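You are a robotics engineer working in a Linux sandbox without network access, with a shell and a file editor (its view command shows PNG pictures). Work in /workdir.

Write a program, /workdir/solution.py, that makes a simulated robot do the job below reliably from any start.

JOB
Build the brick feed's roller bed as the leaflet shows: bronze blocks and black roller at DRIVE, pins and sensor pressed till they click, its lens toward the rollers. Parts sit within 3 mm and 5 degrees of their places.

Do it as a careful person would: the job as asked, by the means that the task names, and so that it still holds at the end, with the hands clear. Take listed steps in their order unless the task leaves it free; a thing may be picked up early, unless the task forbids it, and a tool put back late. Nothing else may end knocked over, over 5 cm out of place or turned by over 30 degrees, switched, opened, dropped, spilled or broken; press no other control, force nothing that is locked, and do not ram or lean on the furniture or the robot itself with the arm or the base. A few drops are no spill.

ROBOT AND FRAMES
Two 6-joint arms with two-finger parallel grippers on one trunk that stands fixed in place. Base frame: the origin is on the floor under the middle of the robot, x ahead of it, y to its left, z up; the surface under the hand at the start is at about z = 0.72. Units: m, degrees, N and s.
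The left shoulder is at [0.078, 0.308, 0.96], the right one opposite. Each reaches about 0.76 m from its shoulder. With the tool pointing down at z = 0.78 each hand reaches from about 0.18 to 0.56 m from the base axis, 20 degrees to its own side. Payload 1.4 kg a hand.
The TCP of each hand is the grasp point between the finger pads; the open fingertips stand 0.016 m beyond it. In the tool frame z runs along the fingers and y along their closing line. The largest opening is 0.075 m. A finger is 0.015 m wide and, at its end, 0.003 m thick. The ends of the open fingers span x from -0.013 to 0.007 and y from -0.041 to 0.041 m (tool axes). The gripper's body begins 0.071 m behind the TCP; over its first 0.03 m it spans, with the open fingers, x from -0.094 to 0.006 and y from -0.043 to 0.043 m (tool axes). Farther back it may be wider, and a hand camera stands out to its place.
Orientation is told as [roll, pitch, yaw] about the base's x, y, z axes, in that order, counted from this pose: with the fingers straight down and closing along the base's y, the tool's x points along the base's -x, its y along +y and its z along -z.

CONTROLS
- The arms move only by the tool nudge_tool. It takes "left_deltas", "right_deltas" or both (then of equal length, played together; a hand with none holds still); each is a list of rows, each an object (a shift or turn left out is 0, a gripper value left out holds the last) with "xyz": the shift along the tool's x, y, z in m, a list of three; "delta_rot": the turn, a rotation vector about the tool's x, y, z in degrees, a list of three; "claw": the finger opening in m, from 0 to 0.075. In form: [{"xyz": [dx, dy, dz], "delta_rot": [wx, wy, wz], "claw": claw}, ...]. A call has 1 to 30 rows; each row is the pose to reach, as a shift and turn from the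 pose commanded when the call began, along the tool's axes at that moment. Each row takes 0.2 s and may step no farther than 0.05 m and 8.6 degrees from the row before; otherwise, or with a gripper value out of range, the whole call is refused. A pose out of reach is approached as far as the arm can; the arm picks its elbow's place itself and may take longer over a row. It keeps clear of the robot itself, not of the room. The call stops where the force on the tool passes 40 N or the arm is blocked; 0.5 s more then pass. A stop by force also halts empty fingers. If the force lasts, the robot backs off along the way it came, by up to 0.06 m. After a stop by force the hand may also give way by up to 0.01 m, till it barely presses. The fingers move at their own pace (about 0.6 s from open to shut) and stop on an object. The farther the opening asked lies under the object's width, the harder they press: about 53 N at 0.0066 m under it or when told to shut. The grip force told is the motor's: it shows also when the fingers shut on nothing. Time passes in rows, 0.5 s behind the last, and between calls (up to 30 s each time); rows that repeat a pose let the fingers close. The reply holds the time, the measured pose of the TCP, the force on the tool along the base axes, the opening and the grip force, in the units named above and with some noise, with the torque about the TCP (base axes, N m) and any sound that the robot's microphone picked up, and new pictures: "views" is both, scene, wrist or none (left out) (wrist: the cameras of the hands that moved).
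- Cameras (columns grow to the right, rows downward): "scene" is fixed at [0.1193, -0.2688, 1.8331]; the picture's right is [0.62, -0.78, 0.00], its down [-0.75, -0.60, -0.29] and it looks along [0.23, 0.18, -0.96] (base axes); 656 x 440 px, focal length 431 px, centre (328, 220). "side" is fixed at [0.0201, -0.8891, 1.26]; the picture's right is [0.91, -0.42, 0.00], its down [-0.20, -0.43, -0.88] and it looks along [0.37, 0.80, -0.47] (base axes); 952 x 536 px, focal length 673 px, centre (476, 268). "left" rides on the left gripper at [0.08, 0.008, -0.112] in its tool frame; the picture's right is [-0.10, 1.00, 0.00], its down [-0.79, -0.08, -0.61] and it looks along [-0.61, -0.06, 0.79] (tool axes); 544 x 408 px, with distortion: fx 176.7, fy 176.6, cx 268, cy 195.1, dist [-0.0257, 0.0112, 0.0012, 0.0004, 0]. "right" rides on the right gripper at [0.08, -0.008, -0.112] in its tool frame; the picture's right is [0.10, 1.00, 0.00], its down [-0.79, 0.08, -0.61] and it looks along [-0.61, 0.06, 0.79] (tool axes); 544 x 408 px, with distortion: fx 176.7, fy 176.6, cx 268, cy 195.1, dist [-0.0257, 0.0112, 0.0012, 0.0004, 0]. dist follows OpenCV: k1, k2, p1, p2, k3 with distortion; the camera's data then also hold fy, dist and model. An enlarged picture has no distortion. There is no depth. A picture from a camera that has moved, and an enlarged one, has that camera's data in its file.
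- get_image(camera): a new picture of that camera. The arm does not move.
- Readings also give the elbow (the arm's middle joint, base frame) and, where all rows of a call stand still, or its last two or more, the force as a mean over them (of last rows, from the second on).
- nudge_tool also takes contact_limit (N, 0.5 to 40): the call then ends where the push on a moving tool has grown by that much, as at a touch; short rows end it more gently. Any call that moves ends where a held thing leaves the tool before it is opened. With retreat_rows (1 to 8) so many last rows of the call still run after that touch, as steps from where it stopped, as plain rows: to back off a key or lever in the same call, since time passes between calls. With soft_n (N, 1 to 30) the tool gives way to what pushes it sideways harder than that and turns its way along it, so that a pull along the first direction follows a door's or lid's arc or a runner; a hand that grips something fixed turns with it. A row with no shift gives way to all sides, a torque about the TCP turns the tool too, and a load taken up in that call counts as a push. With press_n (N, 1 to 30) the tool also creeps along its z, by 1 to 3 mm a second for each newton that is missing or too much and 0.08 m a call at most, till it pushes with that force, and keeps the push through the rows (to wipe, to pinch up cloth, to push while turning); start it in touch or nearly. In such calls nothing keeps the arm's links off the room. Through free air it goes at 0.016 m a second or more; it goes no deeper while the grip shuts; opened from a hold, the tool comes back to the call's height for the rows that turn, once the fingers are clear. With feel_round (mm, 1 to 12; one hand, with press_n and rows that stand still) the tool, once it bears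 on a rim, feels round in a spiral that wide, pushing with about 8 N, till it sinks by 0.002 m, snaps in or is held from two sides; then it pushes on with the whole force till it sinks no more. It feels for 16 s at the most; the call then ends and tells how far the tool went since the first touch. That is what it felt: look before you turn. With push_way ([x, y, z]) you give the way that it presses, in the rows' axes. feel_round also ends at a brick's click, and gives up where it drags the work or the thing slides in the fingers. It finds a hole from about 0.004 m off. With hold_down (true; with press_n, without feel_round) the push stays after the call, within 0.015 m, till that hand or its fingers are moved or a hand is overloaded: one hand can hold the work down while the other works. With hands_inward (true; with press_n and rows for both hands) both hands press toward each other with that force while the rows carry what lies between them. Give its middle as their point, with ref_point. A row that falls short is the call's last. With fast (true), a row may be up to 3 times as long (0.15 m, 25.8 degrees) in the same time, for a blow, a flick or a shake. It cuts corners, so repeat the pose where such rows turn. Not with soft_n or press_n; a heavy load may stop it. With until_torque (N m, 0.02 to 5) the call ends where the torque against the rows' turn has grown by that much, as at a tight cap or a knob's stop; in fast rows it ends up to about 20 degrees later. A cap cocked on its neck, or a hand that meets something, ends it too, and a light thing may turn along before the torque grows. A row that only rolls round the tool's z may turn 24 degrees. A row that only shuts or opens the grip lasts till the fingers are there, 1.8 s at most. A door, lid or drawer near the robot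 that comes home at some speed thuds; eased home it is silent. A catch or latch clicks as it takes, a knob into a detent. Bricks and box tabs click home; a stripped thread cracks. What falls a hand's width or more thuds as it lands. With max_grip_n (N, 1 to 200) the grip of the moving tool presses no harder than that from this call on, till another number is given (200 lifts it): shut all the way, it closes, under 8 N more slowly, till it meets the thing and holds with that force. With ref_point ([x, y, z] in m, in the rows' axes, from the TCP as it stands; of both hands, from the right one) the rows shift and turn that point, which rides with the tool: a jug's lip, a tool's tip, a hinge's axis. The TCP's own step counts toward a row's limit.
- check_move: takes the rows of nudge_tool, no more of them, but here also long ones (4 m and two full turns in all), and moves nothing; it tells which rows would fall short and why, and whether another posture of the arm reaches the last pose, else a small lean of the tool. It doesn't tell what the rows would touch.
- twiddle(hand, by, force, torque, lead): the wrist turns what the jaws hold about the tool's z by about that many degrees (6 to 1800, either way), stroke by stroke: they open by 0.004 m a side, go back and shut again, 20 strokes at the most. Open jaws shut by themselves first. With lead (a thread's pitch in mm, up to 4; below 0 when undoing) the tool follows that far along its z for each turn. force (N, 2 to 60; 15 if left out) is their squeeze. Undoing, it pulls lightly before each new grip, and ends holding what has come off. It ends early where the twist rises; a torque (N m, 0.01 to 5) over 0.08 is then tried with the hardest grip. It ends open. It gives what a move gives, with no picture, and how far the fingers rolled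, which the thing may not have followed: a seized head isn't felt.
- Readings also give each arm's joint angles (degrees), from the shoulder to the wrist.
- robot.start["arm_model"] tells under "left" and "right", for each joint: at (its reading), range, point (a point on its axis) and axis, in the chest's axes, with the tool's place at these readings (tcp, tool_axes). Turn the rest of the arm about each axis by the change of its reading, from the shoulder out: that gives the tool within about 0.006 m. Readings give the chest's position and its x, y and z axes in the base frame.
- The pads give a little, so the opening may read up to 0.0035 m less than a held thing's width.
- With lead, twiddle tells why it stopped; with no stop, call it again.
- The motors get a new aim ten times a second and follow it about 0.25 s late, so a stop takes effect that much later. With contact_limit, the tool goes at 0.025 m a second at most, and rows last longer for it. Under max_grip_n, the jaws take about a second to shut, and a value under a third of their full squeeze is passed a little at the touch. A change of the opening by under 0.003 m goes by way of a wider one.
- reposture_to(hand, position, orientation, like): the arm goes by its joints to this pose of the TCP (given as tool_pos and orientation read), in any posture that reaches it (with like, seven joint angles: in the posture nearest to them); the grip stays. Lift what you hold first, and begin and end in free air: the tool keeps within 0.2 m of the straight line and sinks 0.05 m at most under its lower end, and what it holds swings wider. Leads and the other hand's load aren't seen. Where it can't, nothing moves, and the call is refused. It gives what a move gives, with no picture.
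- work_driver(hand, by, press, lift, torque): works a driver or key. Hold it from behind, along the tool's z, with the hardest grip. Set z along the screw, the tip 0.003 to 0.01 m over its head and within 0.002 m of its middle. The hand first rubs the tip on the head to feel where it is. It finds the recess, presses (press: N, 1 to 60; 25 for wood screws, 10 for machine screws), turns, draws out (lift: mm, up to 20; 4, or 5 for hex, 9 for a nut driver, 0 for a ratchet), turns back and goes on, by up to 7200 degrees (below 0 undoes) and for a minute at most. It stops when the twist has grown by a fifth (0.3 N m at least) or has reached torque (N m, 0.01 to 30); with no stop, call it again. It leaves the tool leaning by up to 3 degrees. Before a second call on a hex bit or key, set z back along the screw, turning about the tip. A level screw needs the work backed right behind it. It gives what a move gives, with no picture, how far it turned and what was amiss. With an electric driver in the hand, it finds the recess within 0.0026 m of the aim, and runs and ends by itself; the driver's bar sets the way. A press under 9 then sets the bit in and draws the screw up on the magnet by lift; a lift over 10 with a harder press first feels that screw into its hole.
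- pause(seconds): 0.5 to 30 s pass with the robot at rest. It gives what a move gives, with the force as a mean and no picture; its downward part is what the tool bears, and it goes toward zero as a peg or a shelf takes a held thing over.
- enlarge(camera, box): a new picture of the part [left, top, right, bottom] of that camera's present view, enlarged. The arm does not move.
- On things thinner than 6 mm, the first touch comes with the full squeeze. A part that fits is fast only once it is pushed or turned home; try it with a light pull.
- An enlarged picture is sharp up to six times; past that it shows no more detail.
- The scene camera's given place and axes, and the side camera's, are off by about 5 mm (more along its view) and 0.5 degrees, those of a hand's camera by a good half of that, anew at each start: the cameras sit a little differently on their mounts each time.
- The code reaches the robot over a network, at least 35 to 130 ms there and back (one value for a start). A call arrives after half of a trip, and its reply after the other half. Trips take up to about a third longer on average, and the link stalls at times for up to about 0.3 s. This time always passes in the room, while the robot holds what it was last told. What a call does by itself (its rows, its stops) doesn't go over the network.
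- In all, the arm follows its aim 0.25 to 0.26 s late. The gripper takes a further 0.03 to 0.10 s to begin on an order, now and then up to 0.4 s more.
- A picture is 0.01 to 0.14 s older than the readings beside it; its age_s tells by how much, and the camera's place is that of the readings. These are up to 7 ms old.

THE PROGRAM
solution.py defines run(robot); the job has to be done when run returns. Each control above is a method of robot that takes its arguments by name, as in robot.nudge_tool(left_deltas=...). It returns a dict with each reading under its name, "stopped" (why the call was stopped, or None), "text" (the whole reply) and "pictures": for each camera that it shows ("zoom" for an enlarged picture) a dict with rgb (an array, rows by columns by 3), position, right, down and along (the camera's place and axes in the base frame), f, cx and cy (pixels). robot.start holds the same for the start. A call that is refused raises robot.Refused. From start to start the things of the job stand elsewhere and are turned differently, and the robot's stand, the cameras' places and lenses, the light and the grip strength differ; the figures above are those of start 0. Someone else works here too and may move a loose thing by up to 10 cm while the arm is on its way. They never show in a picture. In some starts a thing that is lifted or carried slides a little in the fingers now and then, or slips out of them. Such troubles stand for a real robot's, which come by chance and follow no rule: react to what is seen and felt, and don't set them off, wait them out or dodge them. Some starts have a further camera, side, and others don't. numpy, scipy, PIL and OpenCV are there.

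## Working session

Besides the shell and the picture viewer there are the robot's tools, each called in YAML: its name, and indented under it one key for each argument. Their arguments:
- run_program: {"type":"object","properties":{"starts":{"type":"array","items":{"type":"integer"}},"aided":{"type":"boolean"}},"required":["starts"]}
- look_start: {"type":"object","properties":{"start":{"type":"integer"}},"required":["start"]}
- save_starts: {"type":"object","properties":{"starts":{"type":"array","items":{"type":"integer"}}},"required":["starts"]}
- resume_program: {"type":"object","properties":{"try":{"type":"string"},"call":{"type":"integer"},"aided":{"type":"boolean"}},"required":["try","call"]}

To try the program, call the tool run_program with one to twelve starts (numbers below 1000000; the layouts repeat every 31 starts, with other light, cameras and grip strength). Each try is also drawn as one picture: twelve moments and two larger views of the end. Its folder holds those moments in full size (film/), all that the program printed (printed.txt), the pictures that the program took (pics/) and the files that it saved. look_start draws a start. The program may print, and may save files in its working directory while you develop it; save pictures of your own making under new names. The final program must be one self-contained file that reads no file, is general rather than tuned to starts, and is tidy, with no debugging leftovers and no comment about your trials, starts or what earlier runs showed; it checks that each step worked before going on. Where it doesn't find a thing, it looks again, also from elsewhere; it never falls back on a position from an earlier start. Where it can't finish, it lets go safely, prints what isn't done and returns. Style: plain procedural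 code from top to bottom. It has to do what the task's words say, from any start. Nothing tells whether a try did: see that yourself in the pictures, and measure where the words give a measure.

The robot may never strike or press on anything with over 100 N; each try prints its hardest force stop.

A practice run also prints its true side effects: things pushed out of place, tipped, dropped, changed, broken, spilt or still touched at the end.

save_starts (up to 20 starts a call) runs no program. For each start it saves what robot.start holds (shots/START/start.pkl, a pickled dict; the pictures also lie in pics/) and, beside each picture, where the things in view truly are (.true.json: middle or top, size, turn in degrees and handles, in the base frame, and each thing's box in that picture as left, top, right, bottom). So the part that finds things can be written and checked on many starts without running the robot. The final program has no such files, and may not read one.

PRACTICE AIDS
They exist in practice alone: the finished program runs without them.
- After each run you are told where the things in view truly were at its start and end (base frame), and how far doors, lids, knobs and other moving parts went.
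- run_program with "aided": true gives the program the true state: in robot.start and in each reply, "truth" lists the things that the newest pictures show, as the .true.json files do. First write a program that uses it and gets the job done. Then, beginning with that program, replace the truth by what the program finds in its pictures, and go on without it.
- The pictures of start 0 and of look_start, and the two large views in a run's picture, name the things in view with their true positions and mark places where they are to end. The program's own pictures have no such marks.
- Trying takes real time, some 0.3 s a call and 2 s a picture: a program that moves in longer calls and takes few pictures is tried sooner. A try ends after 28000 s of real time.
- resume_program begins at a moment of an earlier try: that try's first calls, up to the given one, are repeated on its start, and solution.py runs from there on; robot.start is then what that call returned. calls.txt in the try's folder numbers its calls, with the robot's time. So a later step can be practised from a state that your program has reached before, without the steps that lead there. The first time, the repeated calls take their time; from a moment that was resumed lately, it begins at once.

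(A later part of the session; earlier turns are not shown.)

```bash
cd /workdir; cat src/things.py src/room.py src/motion.py
```

```text
# ------------------------------------------------------------------ the frame and the parts

BENCH = 0.72
WALL_TOP = 56.0


def frame_shape():
    pieces = [box((-81.6, 81.6), (-134.5, 134.5), (0, 6.2)), box((86, 118), (-15.8, 15.8), (0, 49.9)), box((89, 115.3), (-13.45, 13.45), (49.9, 59.8))]
    holes = []
    for x in (-70, 70):
        wall = (x - 5.95, x + 5.95)
        pieces.append(box(wall, (-134.5, 134.5), (6.2, 29.9)))
        for a, b in ((-134.5, -102.3), (-77.7, -42.3), (-17.7, 17.7), (42.3, 77.7), (102.3, 134.5)):
            pieces.append(np.vstack([box(wall, (a, b), (29.9, WALL_TOP - 1.95)),
                                     box(wall, (a + 1.35 * (a > -134), b - 1.35 * (b < 134)), (WALL_TOP,))]))
        for side in (-1, 1):
            holes.append(ring(x, 121.9 * side, WALL_TOP, 3.5))
            pieces.append(rod([(WALL_TOP, 2.95), (61, 2.95), (63.3, 1.3)], at=(x, 60 * side, 0), sides=12))
    return make_shape(pieces, holes)


def block_shape():
    pieces = [box((-4.28, 4.28), (-9.17, 9.17), (-12.75, -0.35))]
    for side in (-1, 1):
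        for end, across in ((12, (-6.42, 6.42)), (15, (6.42, 9.17)), (15, (-9.17, -6.42))):
            pieces.append(np.vstack([box((4.28 * side, end * side), across, (-12.75, 9.75)), box((6.15 * side, end * side), across, (12.75,))]))
    return make_shape(pieces, step=1.0)


def roller_shape(pulley):
    pieces = [rod([(-56, 17.2), (-55, 18), (55, 18), (56, 17.2)], 0, sides=36)]
    for side in (-1, 1):
        pieces += [rod([(56 * side, 16), (59.5 * side, 16)], 0), rod([(59.5 * side, 4), (82.5 * side, 4)], 0, sides=16)]
    return make_shape(pieces + [rod([(83, 14), (95, 14)], 0)] * pulley)


FRAME = frame_shape()
BLOCK = block_shape()
BAR = make_shape([box((-134.8, 134.8), (-7.95, 7.95), (-4.8, 4.8))], [ring(x, 0, z, 3.4) for x in (-121.9, -60, 60, 121.9) for z in (-4.8, 4.8)])
PIN = make_shape([rod([(-8.3, 7.85), (5.1, 7.85), (8.3, 6.65)]), rod([(-8.3, 2.85), (-24.2, 2.85), (-28, 1.5)], sides=12)], step=1.0)
SENSOR = make_shape([box((-9.75, 9.75), (-9.85, 9.85), (-20.6, 20.6)), rod([(9.75, 6), (12.75, 6)], 0, (0, 0, 9.5))], step=1.0)
HOLDER = make_shape([box((-84.5, 84.5), (-11.5, 11.5), (-11, 11))])

UPRIGHT, OVER = np.eye(4), turn(EX, 180)
ON_FACE, ON_END = turn(EX, 90), turn(EY, 90)
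BLOCK_RESTS = [UPRIGHT, OVER, ON_FACE, ON_END]

# For each kind: its shape, the colours of its pieces, the ways it can rest, how many there are, its half width
# and how high its wooden stand holds it (mm).
KINDS = {
    "holder": dict(shape=HOLDER, colours=["wood"], rests=[UPRIGHT], count=1, half=11),
    "drive roller": dict(shape=roller_shape(1), colours=["black", "black", "steel", "black", "steel", "bronze"], rests=[UPRIGHT], count=1, half=18, stand=2),
    "steel roller": dict(shape=roller_shape(0), colours=["steel"] * 5, rests=[UPRIGHT], count=3, half=18, stand=2),
    "bar": dict(shape=BAR, colours=["yellow"], rests=[UPRIGHT], count=2, half=8, stand=8),
    "sensor": dict(shape=SENSOR, colours=["grey", "red"], rests=[UPRIGHT, ON_FACE, inverse(ON_FACE), inverse(ON_END)], count=1, half=10),
    "pin": dict(shape=PIN, colours=["red", "steel"], rests=[turn(EY, a) for a in (90, 0, 180, 25, 50, 115)], count=4, half=8),
    "bronze block": dict(shape=BLOCK, colours=["bronze"] * 7, rests=BLOCK_RESTS, count=2, half=9),
    "nylon block": dict(shape=BLOCK, colours=["white"] * 7, rests=BLOCK_RESTS, count=6, half=9),
}


# How a kind can be held: the closing axis, the width there, and spots (place, how far the fingertips reach past it, cost).
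BLOCK_SPOTS = [((0, 0, 9), 6, 0.05), ((0, 0, 6), 6, 0), ((0, 0, -6), 6, 0.1), ((0, 0, 0), 3, 0.15), ((0, 0, 3), -3, 1.0)]
HOLDS = {
    "block": [(EX, 30, BLOCK_SPOTS), (EY, 18.5, BLOCK_SPOTS)],
    "roller": [(EY, 36, [((0, 0, 0), 9, 0), ((18, 0, 0), 9, 0.3), ((-18, 0, 0), 9, 0.3)])],
    "bar": [(EY, 16, [((x, 0, 0), depth, abs(x) / 150 + (4 - depth) / 20) for x in (0, 20, -20, 60, -60) for depth in (4, 1.5, -1)])],
    "pin": [(EY, 16, [((0, 0, 0), 5.5, 0), ((0, 0, 0), 3, 0.1), ((0, 0, 3), 3.5, 0.15), ((0, 0, 0), 0.5, 0.7)])],
    "sensor": [(EY, 20, [((0, 0, 9), 7, 0), ((0, 0, 13), 6, 0.1), ((0, 0, 0), 5, 0.15), ((0, 0, -10), 6, 0.1)])],
}


def family(name):
    return name.split()[-1]


def corners_of(shape, T):
    return carry(T, np.vstack(shape["pieces"]))


def resting(shape, T, level):
    """The pose T, raised or lowered until the shape stands on the level."""
    return pose(EZ * (level - corners_of(shape, T)[:, 2].min())) @ T


def solids(things):
    return [(thing["shape"], thing["T"]) for thing in things]


def of_kind(things, name):
    return [thing for thing in things if thing["kind"] == name]


def near_any(T, things, millimetres):
    return any(np.linalg.norm(thing["T"][:3, 3] - T[:3, 3]) < millimetres * MM for thing in things)


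def without(things, one):
    return [thing for thing in things if thing is not one]


# ------------------------------------------------------------------ the hand's shape and the room it has

FINGER = [np.array([(x, y, z) for z, far, thick in rows for x in (7, far) for y in (0.5, 0.5 + thick)], float)
          for rows in (((16, -6, 2.7), (-11.5, -35, 7.5)), ((-11.5, -35, 7.5), (-32, -55, 16)), ((-32, -55, 16), (-47, -100, 23), (-66, -100, 25)))]
PALM = [box((-104, 14), (-54, 54), (-94, -62)), rod([(-205, 42), (-94, 42)], at=(-44, 0, 0), sides=10),
        box((-135, -44), (-45, 45), (-215, -135)), box((0, 80), (-14, 14), (-135, -112))]
CAMERA = carry(turn(EY, -38), box(*[(-15.5, 15.5)] * 3)) + (88, 0, -121)
GRID_CORNER, GRID_SIZE = np.array([0.0, -0.85]), (1000, 1700)
MARGINS = (-2, 0, 1.5, 3, 5, 8)


def skin(piece, spacing):
    """Points on the edges and faces of a convex piece, its corners first."""
    rng, points = np.random.default_rng(0), [piece * MM, make_shape([piece], step=spacing)["points"]]
    for a, b, c in piece[ConvexHull(piece).simplices]:
        count = int(np.linalg.norm(np.cross(b - a, c - a)) / (5 * spacing ** 2))
        points.append(rng.dirichlet((1, 1, 1), count) @ np.array([a, b, c]) * MM)
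    return np.vstack(points)


FINGER_SKIN = np.vstack([skin(piece, spacing) for piece, spacing in zip(FINGER, (4, 8, 14))])
BODY_SKIN = {hand: np.vstack([skin(piece, 22) for piece in PALM] + [skin(CAMERA + 8.5 * side * EY, 10)]) for hand, side in SIDE.items()}


def hand_points(hand, width):
    finger = FINGER_SKIN + EY * width / 2 * MM
    return np.vstack([finger, finger * (1, -1, 1), BODY_SKIN[hand]])


def fingers_shape(width):
    return make_shape([(piece + EY * width / 2) * (1, side, 1) for piece in FINGER for side in (-1, 1)], edges=False)


def cells_of(points):
    return np.clip(((points[..., :2] - GRID_CORNER) / MM).astype(np.int32), 0, np.array(GRID_SIZE, np.int32) - 1)


def stamp(heights, shape, T):
    """Raises a height map (millimetres over the bench) to the top of a shape."""
    back = inverse(T)
    for piece, planes in zip(shape["pieces"], np.split(shape["planes"], shape["first"][1:])):
        cells = cells_of(carry(T, piece))
        window = tuple(slice(a, b + 1) for a, b in zip(cells.min(0), cells.max(0)))
        xy = (np.moveaxis(np.mgrid[window], 0, -1) + 0.5) * MM + GRID_CORNER
        a, b, c, d = (planes @ back).T
        level = -(xy[..., :1] * a + xy[..., 1:] * b + d) / np.where(np.abs(c) < 1e-6, 1e-6, c)
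        top, bottom = level[..., c > -1e-6].min(-1), level[..., c <= -1e-6].max(-1)
        heights[window] = np.maximum(heights[window], np.where(top >= bottom, (top - BENCH) / MM, 0))


def obstacles(without=None):
    """Height maps of all that stands on the bench but one thing, grown by each of the margins."""
    heights = WORLD["ground"].copy()
    for thing in WORLD["things"]:
        if thing is not without:
            stamp(heights, thing["shape"], thing["T"])
    maps = [(cv2.dilate if margin > 0 else cv2.erode)(heights, disc(abs(margin))) for margin in MARGINS]
    return np.stack([h + np.where(h > 0, margin / 2, min(1, 1 + margin)) for h, margin in zip(maps, MARGINS)], -1).astype(np.float32)


def headroom(maps, poses, points):
    """For each pose and each margin, how many millimetres the points stay above the obstacles."""
    out = []
    for chunk in np.array_split(np.float32(poses), 1 + len(poses) * len(points) // 400000):
        world = np.float32(points) @ chunk[:, :3, :3].transpose(0, 2, 1) + chunk[:, None, :3, 3]
        cells = cells_of(world)
        out.append((((world[..., 2:] - BENCH) / MM) - maps[cells[..., 0], cells[..., 1]]).min(1))
    return np.vstack(out)


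# ------------------------------------------------------------------ moving the arms

# Each arm has a model of where it truly is: six joint offsets, six more that hold only nearby, the sag of three
# joints under weight and the place of its foot. Every look at a known thing improves it.
ARMS = {}
FRICTION = np.array([0.15, 0.6, 0.25, 0.2, 0.22, 0.2])
MOST_DROOP = np.array([1.0, 3.0, 2.0, 4.5, 3.0, 1.5])
STIFFNESS = np.array([1.4, 1.4, 1.4, 0.175, 0.175, 0.175])
NEARBY = np.array([0.3, 0.15, 0.15, 0.15, 0.25, 0.25])
STRETCH = np.array([0, -0.49, 1, -0.51, 0, 0])
PARKED = np.array([-80.0, 4, 98, 78, 90, 0])


class Mishap(Exception):
    """A step did not go as planned."""


def joint_terms(weight):
    return np.hstack([np.eye(6), np.eye(6), np.diag(weight)[:, 1:4]])


def true_pose(hand, q=None):
    arm = ARMS[hand]
    q = arm["q"] if q is None else q
    return pose(arm["model"][15:] * MM) @ chain(hand, q + joint_terms(chain(hand, q)[2]) @ arm["model"][:15])[0]


def in_range(q):
    """The nearest joint angles that keep off the stops and off the elbow's dead point."""
    return np.clip(q + STRETCH * max(0, 21 - q[2]), LOWEST + 1, HIGHEST - 1)


def joints_to(hand, T):
    """The joint readings at which the tool is truly at T, or as near as the joints go."""
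    model = ARMS[hand]["model"]
    q = true = joints_for(hand, pose(-model[15:] * MM) @ T)[0]
    for _ in range(2):
        q = true - joint_terms(chain(hand, q)[2]) @ model[:15]
    return in_range(q)


def take_reading(hand, reply):
    arm, q = ARMS[hand], read_joints(reply, hand)
    keep = np.exp(-np.abs(q - arm["q"]) / 20 - np.minimum(np.abs(q - arm["q"]), 0.5) * 0.4)
    fade = np.r_[np.ones(6), keep, np.ones(6)]
    arm["model"] *= fade
    arm["doubt"] = arm["doubt"] * np.outer(fade, fade) + np.diag(np.r_[np.zeros(6), NEARBY ** 2 * (1 - keep ** 2), np.zeros(6)])
    arm.update(q=q, read=read_pose(reply, hand), width=reply[hand + "_width"] / MM, force=np.array(reply[hand + "_force"]))
    heard = str(reply.get("heard"))
    WORLD["snapped"] = (WORLD["snapped"] or "snap" in heard or "click" in heard) and "pop" not in heard


def command(robot, hand, q):
    """Sends an arm in free air to the joint angles q, which also settles what pose it is commanded to."""
    T = chain(hand, q)[0]
    angles = Rotation.from_matrix(T[:3, :3] @ DOWN).as_euler("xyz", degrees=True)
    take_reading(hand, robot.reposture_to(hand=hand, position=T[:3, 3].tolist(), orientation=angles.tolist(), like=np.insert(q, 2, 0).tolist()))
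    ARMS[hand]["aim"] = q


def drive(robot, hand, path, claw=None, **options):
    """Plays a path of commanded joint angles. A stop is a mishap unless the options ask for one."""
    arm = ARMS[hand]
    for first in range(0, len(path), 30):
        back, rows = inverse(chain(hand, arm["aim"])[0]), []
        for q in path[first:first + 30]:
            twist = pose_twist(back @ chain(hand, q)[0])
            rows.append({"xyz": twist[:3].tolist(), "delta_rot": (twist[3:] / DEG).tolist(), **({} if claw is None else {"claw": claw * MM})})
        reply = robot.nudge_tool(**{hand + "_deltas": rows}, **options)
        take_reading(hand, reply)
        arm["aim"] = arm["q"] if reply["stopped"] else q
        if reply["stopped"] and not options:
            raise Mishap(reply["stopped"])
    return reply


def between(hand, a, b, pace=1.0):
    """Rows from the joint angles a to b."""
    J = chain(hand, (a + b) / 2)[1]
    count = 1 + int(max(np.abs(J[:3] * (b - a)).sum(1).max() / 0.035, np.linalg.norm(J[3:] @ (b - a)) / DEG / 6, np.abs(b - a).max() / 5) / pace)
    return [a + (b - a) * (k + 1) / count for k in range(count)]


def straight(hand, a, b):
    """Joint angles along the straight way from the tool pose a to b."""
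    twist = pose_twist(inverse(a) @ b)
    count = 1 + int(np.linalg.norm(twist[:3]) / 0.02)
    return [joints_to(hand, a @ twist_pose(twist * (k + 1) / count)) for k in range(count)]


def follow(robot, hand, stops, pace=1.0, claw=None, **options):
    """Moves through joint readings, with the commands running ahead by the droop and the friction."""
    arm = ARMS[hand]
    path, before = [arm["aim"]], arm["q"]
    for q in stops:
        lead = FRICTION * np.clip((q - before) / 0.15, -1, 1)
        path += between(hand, path[-1], in_range(q + arm["droop"] + lead), pace)
        before = q
    start = arm["q"]
    reply = drive(robot, hand, path[1:] + path[-1:], claw, **options)
    if not reply["stopped"]:
        lag = arm["aim"] - arm["q"]
        moved = (np.abs(arm["q"] - start) > 0.1) & (np.abs(lead) >= FRICTION)
        droop = np.where(moved, (arm["droop"] + lag - lead) / 2, np.clip(arm["droop"], lag - FRICTION, lag + FRICTION))
        arm["droop"] = np.clip(droop - STRETCH * (droop[2] - np.clip(droop[2], -2, 2)), -MOST_DROOP, MOST_DROOP)
    return reply


def glide(robot, hand, T, pace=0.5, claw=None, **options):
    return follow(robot, hand, straight(hand, true_pose(hand), T), pace, claw, **options)


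def settle(robot, hand, T, within, tries=5):
    """Brings the tool to a pose close by, to within so many millimetres along the base's axes."""
    for _ in range(tries):
        miss = pose_twist(inverse(T) @ true_pose(hand))
        if np.all(np.abs(T[:3, :3] @ miss[:3]) < np.array(within) * MM) and np.linalg.norm(miss[3:]) < 0.8 * DEG:
            return True
        glide(robot, hand, T)
    return False


def bear(robot, hand, T, force, point, rows=4):
    """Commands the tool beyond the pose T, so far that it pushes with a force at a point of the tool."""
    arm, q = ARMS[hand], joints_to(hand, T)
    torque = chain(hand, q)[1].T / DEG @ np.r_[force, np.cross(T[:3, :3] @ point, force)]
    give = torque / STIFFNESS
    lead = FRICTION * np.clip((q + give - arm["q"]) / 0.3, -1, 1)
    aim = in_range(q + arm["droop"] + give + lead)
    rows = max(rows, len(between(hand, arm["aim"], aim, 0.4)))
    return drive(robot, hand, list(np.linspace(arm["aim"], aim, rows + 1)[1:]) + [aim])


def ease(robot, hand):
    """Takes the push off a tool, so that it stays where it is."""
    arm = ARMS[hand]
    drive(robot, hand, between(hand, arm["aim"], arm["q"] + arm["droop"], 0.3))


def raised(T, millimetres):
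    return pose(EZ * millimetres * MM) @ T


def travel(robot, hand, T, claw=None, needless=0):
    """Goes to a tool pose, as low as keeps the hand and its load well clear of everything. False if it is that near already (mm and degrees)."""
    arm, start = ARMS[hand], true_pose(hand)
    way = pose_twist(inverse(start) @ T)
    if max(np.linalg.norm(way[:3]) / MM, np.linalg.norm(way[3:]) / DEG) < needless:
        return False
    points = hand_points(hand, max(arm["width"], claw or 0))
    if arm["held"]:
        points = np.vstack([points, carry(arm["grip"], arm["held"]["shape"]["points"][::7])])
    maps = obstacles(arm["held"])
    for level in range(40, 320, 20):
        a, b = (raised(end, max(0, level - (end[2, 3] - BENCH) / MM)) for end in (start, T))
        qa, qb = joints_to(hand, a), joints_to(hand, b)
        if headroom(maps, np.array([true_pose(hand, q) for q in [qa] + between(hand, qa, qb, 0.5)]), points)[:, -1].min() > 14:
            break
    up, down = straight(hand, start, a), straight(hand, b, T)
    follow(robot, hand, up + [qa, qb, qb] + down, claw=claw)
    return True


def squeeze(robot, hand, claw, **options):
    drive(robot, hand, [ARMS[hand]["aim"]] * 2, claw, **options)


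def park(robot, hand):
    if np.abs(ARMS[hand]["q"] - PARKED).max() > 6:
        travel(robot, hand, true_pose(hand, PARKED))


# ------------------------------------------------------------------ looking with a hand's camera

TIPS = make_shape([box((-1, 1), (-1, 1), (-300, -299))], step=0.6, lines=[
    np.array([(-32, 38, -20), (-5.9, 38, 16), (6.9, 38, 16), (6.9, 40.6, 16), (6.9, 45.5, -11.5), (6.9, 51.1, -25)]) * (1, side, 1) for side in (-1, 1)])


def close_view(robot, hand, point, size):
    """An enlarged view of a hand's camera, about size millimetres wide at a point."""
    arm = ARMS[hand]
    wide = dict(arm["lens"], T=true_pose(hand) @ arm["mount"])
    full = np.array(wide["rgb"].shape[1::-1])
    half = full / 2 * np.clip(size * MM * wide["f"][0] / np.linalg.norm(point - wide["T"][:3, 3]) / full[0], 1 / 6, 0.6)
    middle = np.clip(project(wide, point), half, full - half)
    picture = robot.enlarge(camera=hand, box=[int(v) for v in (*(middle - half), *(middle + half))])["pictures"]["zoom"]
    return make_view(picture, wide["T"] @ inverse(arm["read"] @ arm["told mount"]) @ camera_pose(picture))


def sway(hand, T):
    """How the terms of an arm's model move a thing that its camera sees at T."""
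    arm = ARMS[hand]
    _, J, weight = chain(hand, arm["q"])
    J = np.hstack([J @ joint_terms(weight), np.eye(6, 3) * MM])
    lever = T[:3, 3] - true_pose(hand)[:3, 3]
    return np.vstack([T[:3, :3].T @ (J[:3] + np.cross(J[3:].T, lever).T), T[:3, :3].T @ J[3:]])


def in_the_way(hand, but):
    """What may hide a thing from a hand's camera."""
    arm, tool = ARMS[hand], true_pose(hand)
    if arm["held"]:
        arm["held"]["T"] = tool @ arm["grip"]
    return solids(thing for thing in WORLD["things"] if thing is not but) + [(fingers_shape(arm["width"] - 1.5), tool)]


def sight(hand, view, thing, spread, least=0.6, rounds=2):
    """Finds a thing in a view of a hand's camera and corrects both its pose and the arm's model. False if it isn't there."""
    arm, T = ARMS[hand], thing["T"]
    H = sway(hand, T)
    whole = H @ arm["doubt"] @ H.T + spread
    seen, cover, share = locate(view, thing["shape"], T, whole, in_the_way(hand, thing), rounds)
    if share < least:
        return False
    gain, before = arm["doubt"] @ H.T @ np.linalg.inv(whole), true_pose(hand)
    arm["model"] -= gain @ pose_twist(inverse(T) @ seen)
    arm["doubt"] -= gain @ (whole - cover) @ gain.T
    moved = true_pose(hand) @ inverse(before)
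    view["T"] = moved @ view["T"]
    if thing["kind"] != "frame":
        thing["T"] = moved @ seen
    return True


def wake(robot, hand):
    """Parks an arm and finds how its camera sits, by the open fingertips in its view."""
    q = read_joints(robot.start, hand)
    doubt = np.diag(np.r_[np.full(6, 2.0), NEARBY, np.full(3, 0.08), np.full(3, 10.0)] ** 2)
    arm = ARMS[hand] = {"q": q, "droop": np.zeros(6), "model": np.zeros(18), "doubt": doubt, "held": None}
    command(robot, hand, np.r_[-10, PARKED[1:]])
    picture = drive(robot, hand, [arm["aim"]] * 4, 75, views="wrist")["pictures"][hand]
    arm["lens"] = make_view(picture)
    arm["mount"] = arm["told mount"] = inverse(arm["read"]) @ camera_pose(picture)
    tool = true_pose(hand)
    seen, _, share = locate(close_view(robot, hand, tool[:3, 3], 125), TIPS, tool, spread_of(3, 0.25), rounds=4)
    if share > 0.5:
        arm["mount"] = inverse(seen) @ tool @ arm["mount"]
    drive(robot, hand, between(hand, arm["aim"], PARKED))
```

```bash
cd /workdir; cat src/scene.py src/plan.py
```

```text
# ------------------------------------------------------------------ surveying the bench

def arm_pixels(view):
    """Where the arms and their platform stand in a view."""
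    cube, pieces = box(*[(-1, 1)] * 3) * MM, [box((-200, 180), (-420, 420), (720, 865)) * MM]
    for hand, side in SIDE.items():
        q, tool = ARMS[hand]["q"] * DEG, true_pose(hand)
        out = np.array([np.cos(q[0]), -side * np.sin(q[0]), 0])
        shoulder = np.array([0.06, 0.3 * side, 0.96]) + 0.02 * out
        elbow = shoulder + UPPER_ARM * (np.sin(q[1]) * out + np.cos(q[1]) * EZ)
        links = [shoulder - 0.1 * EZ, elbow, carry(tool, (-0.044, 0, -0.24)), carry(tool, (-0.044, 0, -0.06))]
        pieces += [np.vstack([a + 65 * cube, b + 65 * cube]) for a, b in zip(links, links[1:])]
        pieces += [carry(tool, np.vstack([box((-10, 10), (-50, 50), (20,)), CAMERA]) * MM)]
    return silhouette(view, [({"pieces": pieces}, np.eye(4))])


def map_ground(view, camera, blind):
    """A height map of all that a view shows beside the known things: wood, cloth, leaflets and other work."""
    masks, things = colour_masks(view, camera), WORLD["things"]
    paper, cloth = large_areas(view, masks, blind)
    xy = (np.moveaxis(np.mgrid[:GRID_SIZE[0] // 2, :GRID_SIZE[1] // 2], 0, -1) * 2 + 1) * MM + GRID_CORNER

    def shown(mask, height):
        uv = project(view, np.dstack([xy, BENCH + np.broadcast_to(height, xy.shape[:2]) * MM]))
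        return (sample(mask.astype(np.uint8), uv) > 0) & in_view(view, uv)

    per_mm = pixels_per_mm(view, WORLD["frame"]["T"][:3, 3])
    rest = ~(masks["bench"] | blind | paper | cloth | silhouette(view, solids(things), 2.5 * per_mm)) & view["rgb"].any(2)
    wood = cv2.morphologyEx((rest & masks["wood"]).astype(np.uint8), cv2.MORPH_OPEN, disc(per_mm)) > 0
    other = cv2.morphologyEx((rest & ~cv2.dilate(wood.astype(np.uint8), disc(3 * per_mm)).astype(bool)).astype(np.uint8), cv2.MORPH_OPEN, disc(4 * per_mm))
    low = WORLD.setdefault("bar stand", np.zeros(GRID_SIZE, np.float32))
    for thing in things:
        if thing["kind"] == "bar" and abs(thing["T"][2, 3] - BENCH - 13 * MM) < 3 * MM:
            stamp(low, make_shape([box((-135, 135), (-40, 40), (0, 1))], edges=False), thing["T"])
    heights = np.where(low[::2, ::2] > 0, 7.0 * shown(wood, 8), 20.0 * shown(wood, 16))
    for mask, height in ((other, 45), (cloth, 55)):
        heights = np.maximum(heights, height * (shown(mask, height / 3) | shown(mask, height)))
    for contour in cv2.findContours(paper.astype(np.uint8), cv2.RETR_EXTERNAL, cv2.CHAIN_APPROX_SIMPLE)[0]:
        corners = on_level(view, cv2.approxPolyDP(cv2.convexHull(contour), 3, True)[:, 0], BENCH)[:, :2]
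        inward = (np.roll(corners, 1, 0) - corners) @ [[0, 1], [-1, 0]]
        inward *= np.sign(((corners.mean(0) - corners) * inward).sum(1))[:, None]
        front = np.argmax(inward[:, 0])
        slope = np.clip(1.7 * (xy - corners[front]) @ unit(inward[front]) / MM + 5, 0, 270)
        sheet = cv2.drawContours(np.zeros(paper.shape, np.uint8), [contour], 0, 1, -1)
        heights = np.maximum(heights, slope * np.maximum.accumulate(shown(sheet, slope), 0))
    heights[xy[..., 0] < 0.18] = 145
    WORLD["unseen"] = shown(blind | ~view["rgb"].any(2), 20) | ~shown(np.ones_like(blind), 20)
    WORLD["ground"] = cv2.resize(heights.astype(np.float32), GRID_SIZE[::-1], interpolation=cv2.INTER_NEAREST)


def scene_view(robot):
    """A sharp view of the work area, put together from enlarged pictures of the scene camera."""
    wide = make_view(robot.start["pictures"]["scene"])
    full = np.array(wide["rgb"].shape[1::-1])
    hull = cv2.convexHull(project(wide, AREA).astype(np.float32))
    low, high, size = np.maximum(hull.min((0, 1)), 0), np.minimum(hull.max((0, 1)), full), full / 4
    tiles = []
    for index in np.ndindex(*np.ceil((high - low) / (size - 3)).astype(int)):
        a = np.clip(low + (size - 3) * index, 0, full - size)
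        b = a + size
        if cv2.intersectConvexConvex(hull, np.float32([a, (b[0], a[1]), b, (a[0], b[1])]))[0] > 20:
            tiles.append(robot.enlarge(camera="scene", box=[int(v) for v in (*a, *b)])["pictures"]["zoom"])
    return stitch(tiles)


def survey(robot):
    """Finds the frame and every part that is not in its place yet."""
    for hand in SIDE:
        park(robot, hand)
    view = scene_view(robot)
    if "frame" not in WORLD:
        seen = find_frame(view, colour_masks(view, "scene"))
        if seen is None:
            raise Mishap("the frame is not in view")
        level = pose((*seen[:2, 3], BENCH)) @ turn(EZ, np.arctan2(seen[1, 0], seen[0, 0]) / DEG)
        WORLD["frame"] = {"kind": "frame", "shape": FRAME, "T": level}
        WORLD["scene error"] = level @ inverse(seen)
    view["T"] = WORLD["scene error"] @ view["T"]
    blind, wanted = arm_pixels(view), {name: kind["count"] - len(of_kind(WORLD["built"], name)) for name, kind in KINDS.items()}
    found = find_things(view, "scene", wanted, [WORLD["frame"]] + WORLD["built"], blind)
    WORLD["things"] = [WORLD["frame"]] + [thing for thing in found if not near_any(thing["T"], of_kind(WORLD["mirages"], thing["kind"]), 8)]
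    map_ground(view, "scene", blind)


def calibrate(robot, hand):
    """Teaches an arm where it truly is by showing it the frame from several sides."""
    frame, foot = WORLD["frame"], np.array([0.06, 0.3 * SIDE[hand], BENCH])
    way = frame["T"][:3, 3] - foot
    further, seen = np.clip(np.linalg.norm(way) / MM - 560, -80, 60), 0
    for out, up, lean, roll, swing in ((340, 210, 0, 0, 0), (400, 160, 25, 35, -10), (300, 150, -10, -35, 10), (420, 140, 42, -15, 0)):
        travel(robot, hand, pose(foot) @ turn(EZ, np.arctan2(way[1], way[0]) / DEG + swing) @ shift(out + further, 0, up)
               @ turn(EY, -lean) @ turn(EZ, roll) @ pose(axes=DOWN))
        seen += sight(hand, close_view(robot, hand, carry(frame["T"], 0.03 * EZ), 420), frame, spread_of(0.1, 0.02), rounds=3 if seen else 8)
    if seen < 2:
        raise Mishap(f"the {hand} hand's camera does not find the frame")
    ARMS[hand]["calibrated"] = True


def bring_up(robot, hand):
    """Makes one arm the working one."""
    park(robot, "left" if hand == "right" else "right")
    if not ARMS[hand].get("calibrated"):
        calibrate(robot, hand)


def search_near(robot, hand, name, point, size):
    """Looks round a point with a hand's camera for one more part of a kind, however it lies. True if there is one."""
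    view = close_view(robot, hand, point, size)
    fingers = silhouette(view, [(fingers_shape(ARMS[hand]["width"]), true_pose(hand))], 3)
    found = [thing for thing in find_things(view, hand, {name: 1}, WORLD["things"] + WORLD["built"], fingers)
             if thing["sure"] > 0.9 and not near_any(thing["T"], WORLD["things"][1:] + WORLD["built"], 12)]
    WORLD["things"] += found
    return bool(found)


def search_bench(robot, name):
    """Goes over the bench with the hands' cameras until a part of a kind shows."""
    for hand, side in SIDE.items():
        bring_up(robot, hand)
        for x, y, lean, ahead in ((0.33, 0.04, -15, 0.02), (0.45, 0.04, 5, 0.12), (0.5, 0.3, 10, 0.15), (0.33, 0.3, -15, 0.02)):
            travel(robot, hand, pose((x, y * side, BENCH + 0.14)) @ turn(EY, -lean) @ pose(axes=DOWN), 75)
            if search_near(robot, hand, name, np.array([x + ahead, y * side, BENCH]), 450):
                return
    raise Mishap(f"a {name} is missing")


# ------------------------------------------------------------------ planning grasps

ANGLE_STEP = 5
TIGHT = np.array([np.inf, 4.0, 1.6, 0.6, 0.25, 0.08, 0.0])
TILTS = {"block": 20, "sensor": 10, "pin": 20, "roller": 0, "bar": 0}
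GRASPS = {}


def grasps_of(name):
    """Tool poses in the frame of a kind of part, each row turning round one closing axis, with their widths and costs."""
    if name not in GRASPS:
        rows = []
        for axis, width, spots in HOLDS[family(name)]:
            points = hand_points("left", width + 4)
            for y, (spot, depth, cost) in itertools.product((axis, -axis), spots):
                for angle in range(0, 360, ANGLE_STEP):
                    T = pose(np.array(spot) * MM, np.c_[np.cross(y, EZ), y, EZ]) @ turn(EY, angle) @ shift(z=depth - 16)
                    rows.append((T, width, cost if depth_in(KINDS[name]["shape"], carry(T, points)).min() > MM else np.inf))
        GRASPS[name] = [np.array(column) for column in zip(*rows)]
    return GRASPS[name]


def tool_costs(hand, tools, widths, maps):
    """How awkward each tool pose is for an arm, and how many of the margins it keeps with the fingers that far apart."""
    model = ARMS[hand]["model"]
    costs, kept = np.full(len(tools), np.inf), np.zeros(len(tools), int)
    index = np.flatnonzero((tools[:, 2, 2] < -0.35) & (np.abs(tools[:, 2, 1]) < 0.65))
    q, spare = joints_for(hand, pose(-model[15:] * MM) @ tools[index])
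    edge = np.minimum(q - model[:6] - LOWEST, HIGHEST - q + model[:6]).min(1)
    fine = (edge > 0.5) & (spare > MM)
    index, edge, spare = index[fine], edge[fine], spare[fine] / MM
    costs[index] = (0.3 * np.clip(1 - edge / 12, 0, 1) + 0.4 * np.clip(1 - spare / 12, 0, 1) + 0.3 * np.clip(1 - spare / 60, 0, 1)
                    + 2.0 * (edge < 3) + 2.0 * (spare < 3) + 0.3 * (1 + tools[index, 2, 2]) + 1.5 * tools[index, 2, 1] ** 2)
    for T in WORLD["shunned"]:
        costs[index] += (np.linalg.norm(tools[index, :3, 3] - T[:3, 3], axis=1) < 0.02) & ((tools[index, :3, :3] * T[:3, :3]).sum((1, 2)) > 2.85)
    widths = np.broadcast_to(widths, len(tools))
    for width in np.unique(widths[index]):
        some, points = index[widths[index] == width], hand_points(hand, width)
        some = some[headroom(maps[..., :1], tools[some], points[::17])[:, 0] > 0]
        kept[some] = (headroom(maps, tools[some], points) > 0).sum(1)
    return costs + TIGHT[kept], kept


def grasp_costs(name, poses, maps, wanted=True, wider=0):
    """For each pose of a part, each hand and each grasp: what it costs to have the hand there."""
    grasps, widths, own = grasps_of(name)
    index = np.flatnonzero(np.isfinite(own) & wanted)
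    tools = (np.array(poses)[:, None] @ grasps[index]).reshape(-1, 4, 4)
    costs = np.full((len(poses), 2, len(grasps)), np.inf, np.float32)
    for k, hand in enumerate(SIDE):
        costs[:, k, index] = tool_costs(hand, tools, (np.zeros((len(poses), 1)) + wider + widths[index] + 6).ravel(), maps)[0].reshape(len(poses), -1)
    return costs


def alike(name, T):
    """The poses in which a part looks the same as at T."""
    turns = {"block": [turn(EZ, a) for a in (0, 180)], "sensor": [UPRIGHT], "pin": [turn(EZ, a) for a in range(0, 360, 10)],
             "bar": [turn(EZ, a) @ turn(EX, b) for a in (0, 180) for b in (0, 180)],
             "roller": [turn(EZ, a) @ turn(EX, b) for a in (0, 180)[:1 + (name == "steel roller")] for b in range(0, 360, 10)]}
    return [T @ step for step in turns[family(name)]]


def nearest_alike(name, T, to):
    return max(alike(name, T), key=lambda other: (other[:3, :3] * to[:3, :3]).sum())


def turned(T, axis, degrees):
    """The pose T, turned on the spot round an axis of the base."""
    return pose(T[:3, 3]) @ turn(axis, degrees) @ pose(axes=T[:3, :3])


def release_poses(name, place):
    """The poses, with their costs, from which a part can be let into its place. A block goes in leaning toward the robot."""
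    rise, tilts = {"block": (18, (6,)), "pin": (3, (0, 5, -5, 10, -10)), "bar": (1, (0, 5, 10, 15, 20, 25))}.get(family(name), (0, (0,)))
    along = -WORLD["frame"]["T"][:3, 1] * np.sign(WORLD["frame"]["T"][0, 0])
    return [(raised(turned(T, T[:3, 1] if name == "pin" else along, tilt), rise + 0.14 * abs(tilt)), abs(tilt) / 25)
            for T in alike(name, place) for tilt in tilts]


def free_spots(maps, radius):
    """A spread of spots on the bench with room for a thing of that radius."""
    room = cv2.distanceTransform(((maps[::2, ::2, 0] <= 1) & ~WORLD["unseen"]).astype(np.uint8), cv2.DIST_L2, 3) * 2
    spots = np.stack(np.meshgrid(np.arange(0.24, 0.58, 0.01), np.arange(-0.42, 0.42, 0.01)), -1).reshape(-1, 2)
    room, chosen = np.minimum(room[tuple(cells_of(spots).T // 2)], radius + 35), []
    for k in np.argsort(np.linalg.norm(spots - (0.38, 0), axis=1) / MM / 40 - room):
        if room[k] > radius + 10 and all(np.linalg.norm(spots[k] - other) > 0.06 for other in chosen):
            chosen.append(spots[k])
    return chosen[:14]


def rests_of(name):
    """The ways in which a kind of part is put down."""
    return [ON_END] if name == "pin" else KINDS[name]["rests"]


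def stopovers(name, maps, rests):
    """Poses on the bench in which a part can be put down to be taken anew."""
    shape = KINDS[name]["shape"]
    poses = np.array([resting(shape, pose((*spot, BENCH)) @ turn(EZ, yaw) @ rest, BENCH)
                      for spot in free_spots(maps, min(shape["radius"] / MM, 22)) for yaw in range(0, 360, 15) for rest in rests])
    return poses[headroom(maps[..., -1:], raised(poses, 2), shape["points"][::5])[:, 0] > 0] if len(poses) else poses


def with_tilts(name, costs):
    """The costs of putting down, where a part may be let go a little tilted and right itself."""
    rows = costs.reshape(len(costs), -1, 360 // ANGLE_STEP)
    steps = range(-TILTS[family(name)] // ANGLE_STEP, TILTS[family(name)] // ANGLE_STEP + 1)
    return np.min([np.roll(rows, step, 2) + abs(step) * 0.1 for step in steps], 0).reshape(costs.shape)


def ways_on(name, places, maps, effort):
    """What it costs to finish from each grasp; with more effort also by way of stopovers, which come with their costs."""
    goals = [goal for place in places for goal in release_poses(name, place)]
    to_go = (grasp_costs(name, [T for T, _ in goals], maps) + np.array([cost for _, cost in goals])[:, None, None]).min(0)
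    poses = stopovers(name, maps, rests_of(name)[:None if effort > 1 else 1]) if effort else []
    if not len(poses):
        return to_go, [], []
    there = grasp_costs(name, poses, maps)
    putting, own = with_tilts(name, there), grasps_of(name)[2]
    for _ in range(3):
        onward = 1 + (there + to_go + own).min((1, 2))
        to_go = np.minimum(to_go, (putting + onward[:, None, None]).min(0))
    return to_go, poses, onward


def best_grasp(thing, to_go, rough, hands=SIDE, near=None):
    """The cheapest way to take a thing: (cost, hand, tool pose, width, opening). With near, it stays close to that tool pose.

    The fingers may come at a small part somewhat askew, and when rough also canted: it squares up as they shut."""
    name, maps = thing["kind"], obstacles(thing)
    grasps, widths, own = grasps_of(name)
    yaws = {"block": (0, 12, -12, 24, -24), "sensor": (0, 12, -12, 24, -24), "pin": (0, 15, -15, 30, -30)}.get(family(name), (0,))
    cants = [(0, 0)] + [(k, a) for k in (0, 1) for a in (12, -12, 22, -22, 32, -32) if rough and family(name) in ("block", "sensor")]
    ways = [(turned(T @ turn(np.eye(3)[k], cant), EZ, yaw), np.hypot(yaw, cant)) for T in alike(name, thing["T"]) for yaw in yaws for k, cant in cants]
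    poses, askew = (np.array(column) for column in zip(*ways))
    wider = 3 * np.round(askew / (16 if name == "pin" else 8))
    costs = grasp_costs(name, poses, maps, np.isfinite(to_go).any(0), wider[:, None]) + to_go + own + askew[:, None, None] / 20
    costs[:, [hand not in hands for hand in SIDE]] = np.inf
    if near is not None:
        agree = np.einsum("ij,pik,gkj->pg", near[:3, :3], poses[:, :3, :3], grasps[:, :3, :3], optimize=True)
        costs += np.arccos(np.clip((agree - 1) / 2, -1, 1))[:, None] / DEG / 40
    p, k, g = np.unravel_index(costs.argmin(), costs.shape)
    hand, tool, opening = list(SIDE)[k], poses[p] @ grasps[g], widths[g] + wider[p] + 6
    kept = tool_costs(hand, tool[None], opening, maps)[1][0]
    return float(costs.min()), hand, tool, widths[g], opening + 1.3 * MARGINS[max(kept, 2) - 1]


def best_release(hand, goals, maps):
    """Of (pose, cost) goals for the held part, the cheapest one, with its whole cost."""
    arm = ARMS[hand]
    tools = np.array([T for T, _ in goals]) @ inverse(arm["grip"])
    costs = tool_costs(hand, tools, round(arm["width"]) + 7, maps)[0] + [cost for _, cost in goals]
    return int(costs.argmin()), float(costs.min())


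def places_for(name):
    """Where the parts of a kind belong, the far side first."""
    slots = {"bronze block": (90,), "nylon block": (30, -30, -90)}.get(name, ())
    local = {"drive roller": [shift(0, 90, 47)], "steel roller": [shift(0, y, 47) for y in (30, -30, -90)],
             "bar": [shift(x, 0, 61) @ turn(EZ, 90) for x in (70, -70)], "sensor": [shift(102, 0, 71) @ turn(EZ, 180)],
             "pin": [shift(x, y, 74.5) for x in (70, -70) for y in (122, -122)]
             }.get(name, [shift(x, y, 43) @ turn(EZ, 90) for x in (70, -70) for y in slots])
    return [WORLD["frame"]["T"] @ T for T in local]


def open_places(name):
    return [place for place in places_for(name) if not near_any(place, of_kind(WORLD["built"], name), 20)]


def best_stopover(hand, stops, onward, maps):
    """Of the stopovers with their costs, the cheapest one for the held part: its pose and whole cost."""
    arm = ARMS[hand]
    name, shape = arm["held"]["kind"], arm["held"]["shape"]
    axis = closing_axis(name, arm["grip"])
    square = pose(axes=Rotation.align_vectors([EY], [axis])[0].as_matrix()) if family(name) in ("pin", "roller") else np.eye(4)
    tilts = range(-TILTS[family(name)], TILTS[family(name)] + 1, ANGLE_STEP)
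    ways = [(T @ square @ turn(axis, tilt), cost + abs(tilt) / 50) for T, cost in zip(stops, onward) if np.isfinite(cost) for tilt in tilts]
    if not ways:
        return None, np.inf
    k, cost = best_release(hand, [(raised(T, 1), cost) for T, cost in ways], maps)
    return resting(shape, ways[k][0], BENCH), cost


def closing_axis(name, grip):
    """The direction in a held part's frame along which the fingers lie flat on it."""
    if family(name) in ("pin", "roller"):
        return unit(grip[1, :3] * ((1, 1, 0) if name == "pin" else (0, 1, 1)))
    return max((sign * axis for axis, _, _ in HOLDS[family(name)] for sign in (1, -1)), key=lambda axis: axis @ grip[1, :3])


def best_plan(name):
    """Which part of a kind to take next, with what it costs to finish from each grasp and the stopovers on the way."""
    places, maps, loose = open_places(name), obstacles(), of_kind(WORLD["things"], name)
    loose = [thing for thing in loose if near_any(thing["T"], [{"T": place} for place in places], 30)] or loose
    for effort, rough, fair in ((0, False, 1.7), (1, False, 4.5), (2, True, np.inf)):
        to_go, stops, onward = ways_on(name, places, maps, effort)
        cost, thing = min(((best_grasp(thing, to_go, rough)[0], thing) for thing in loose), key=lambda pair: pair[0])
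        log("plan", name, effort, cost, thing["T"][:3, 3] * 1000)
        if cost < fair:
            return thing, to_go, rough, stops, onward
    raise Mishap(f"a {name} can't be reached")
```

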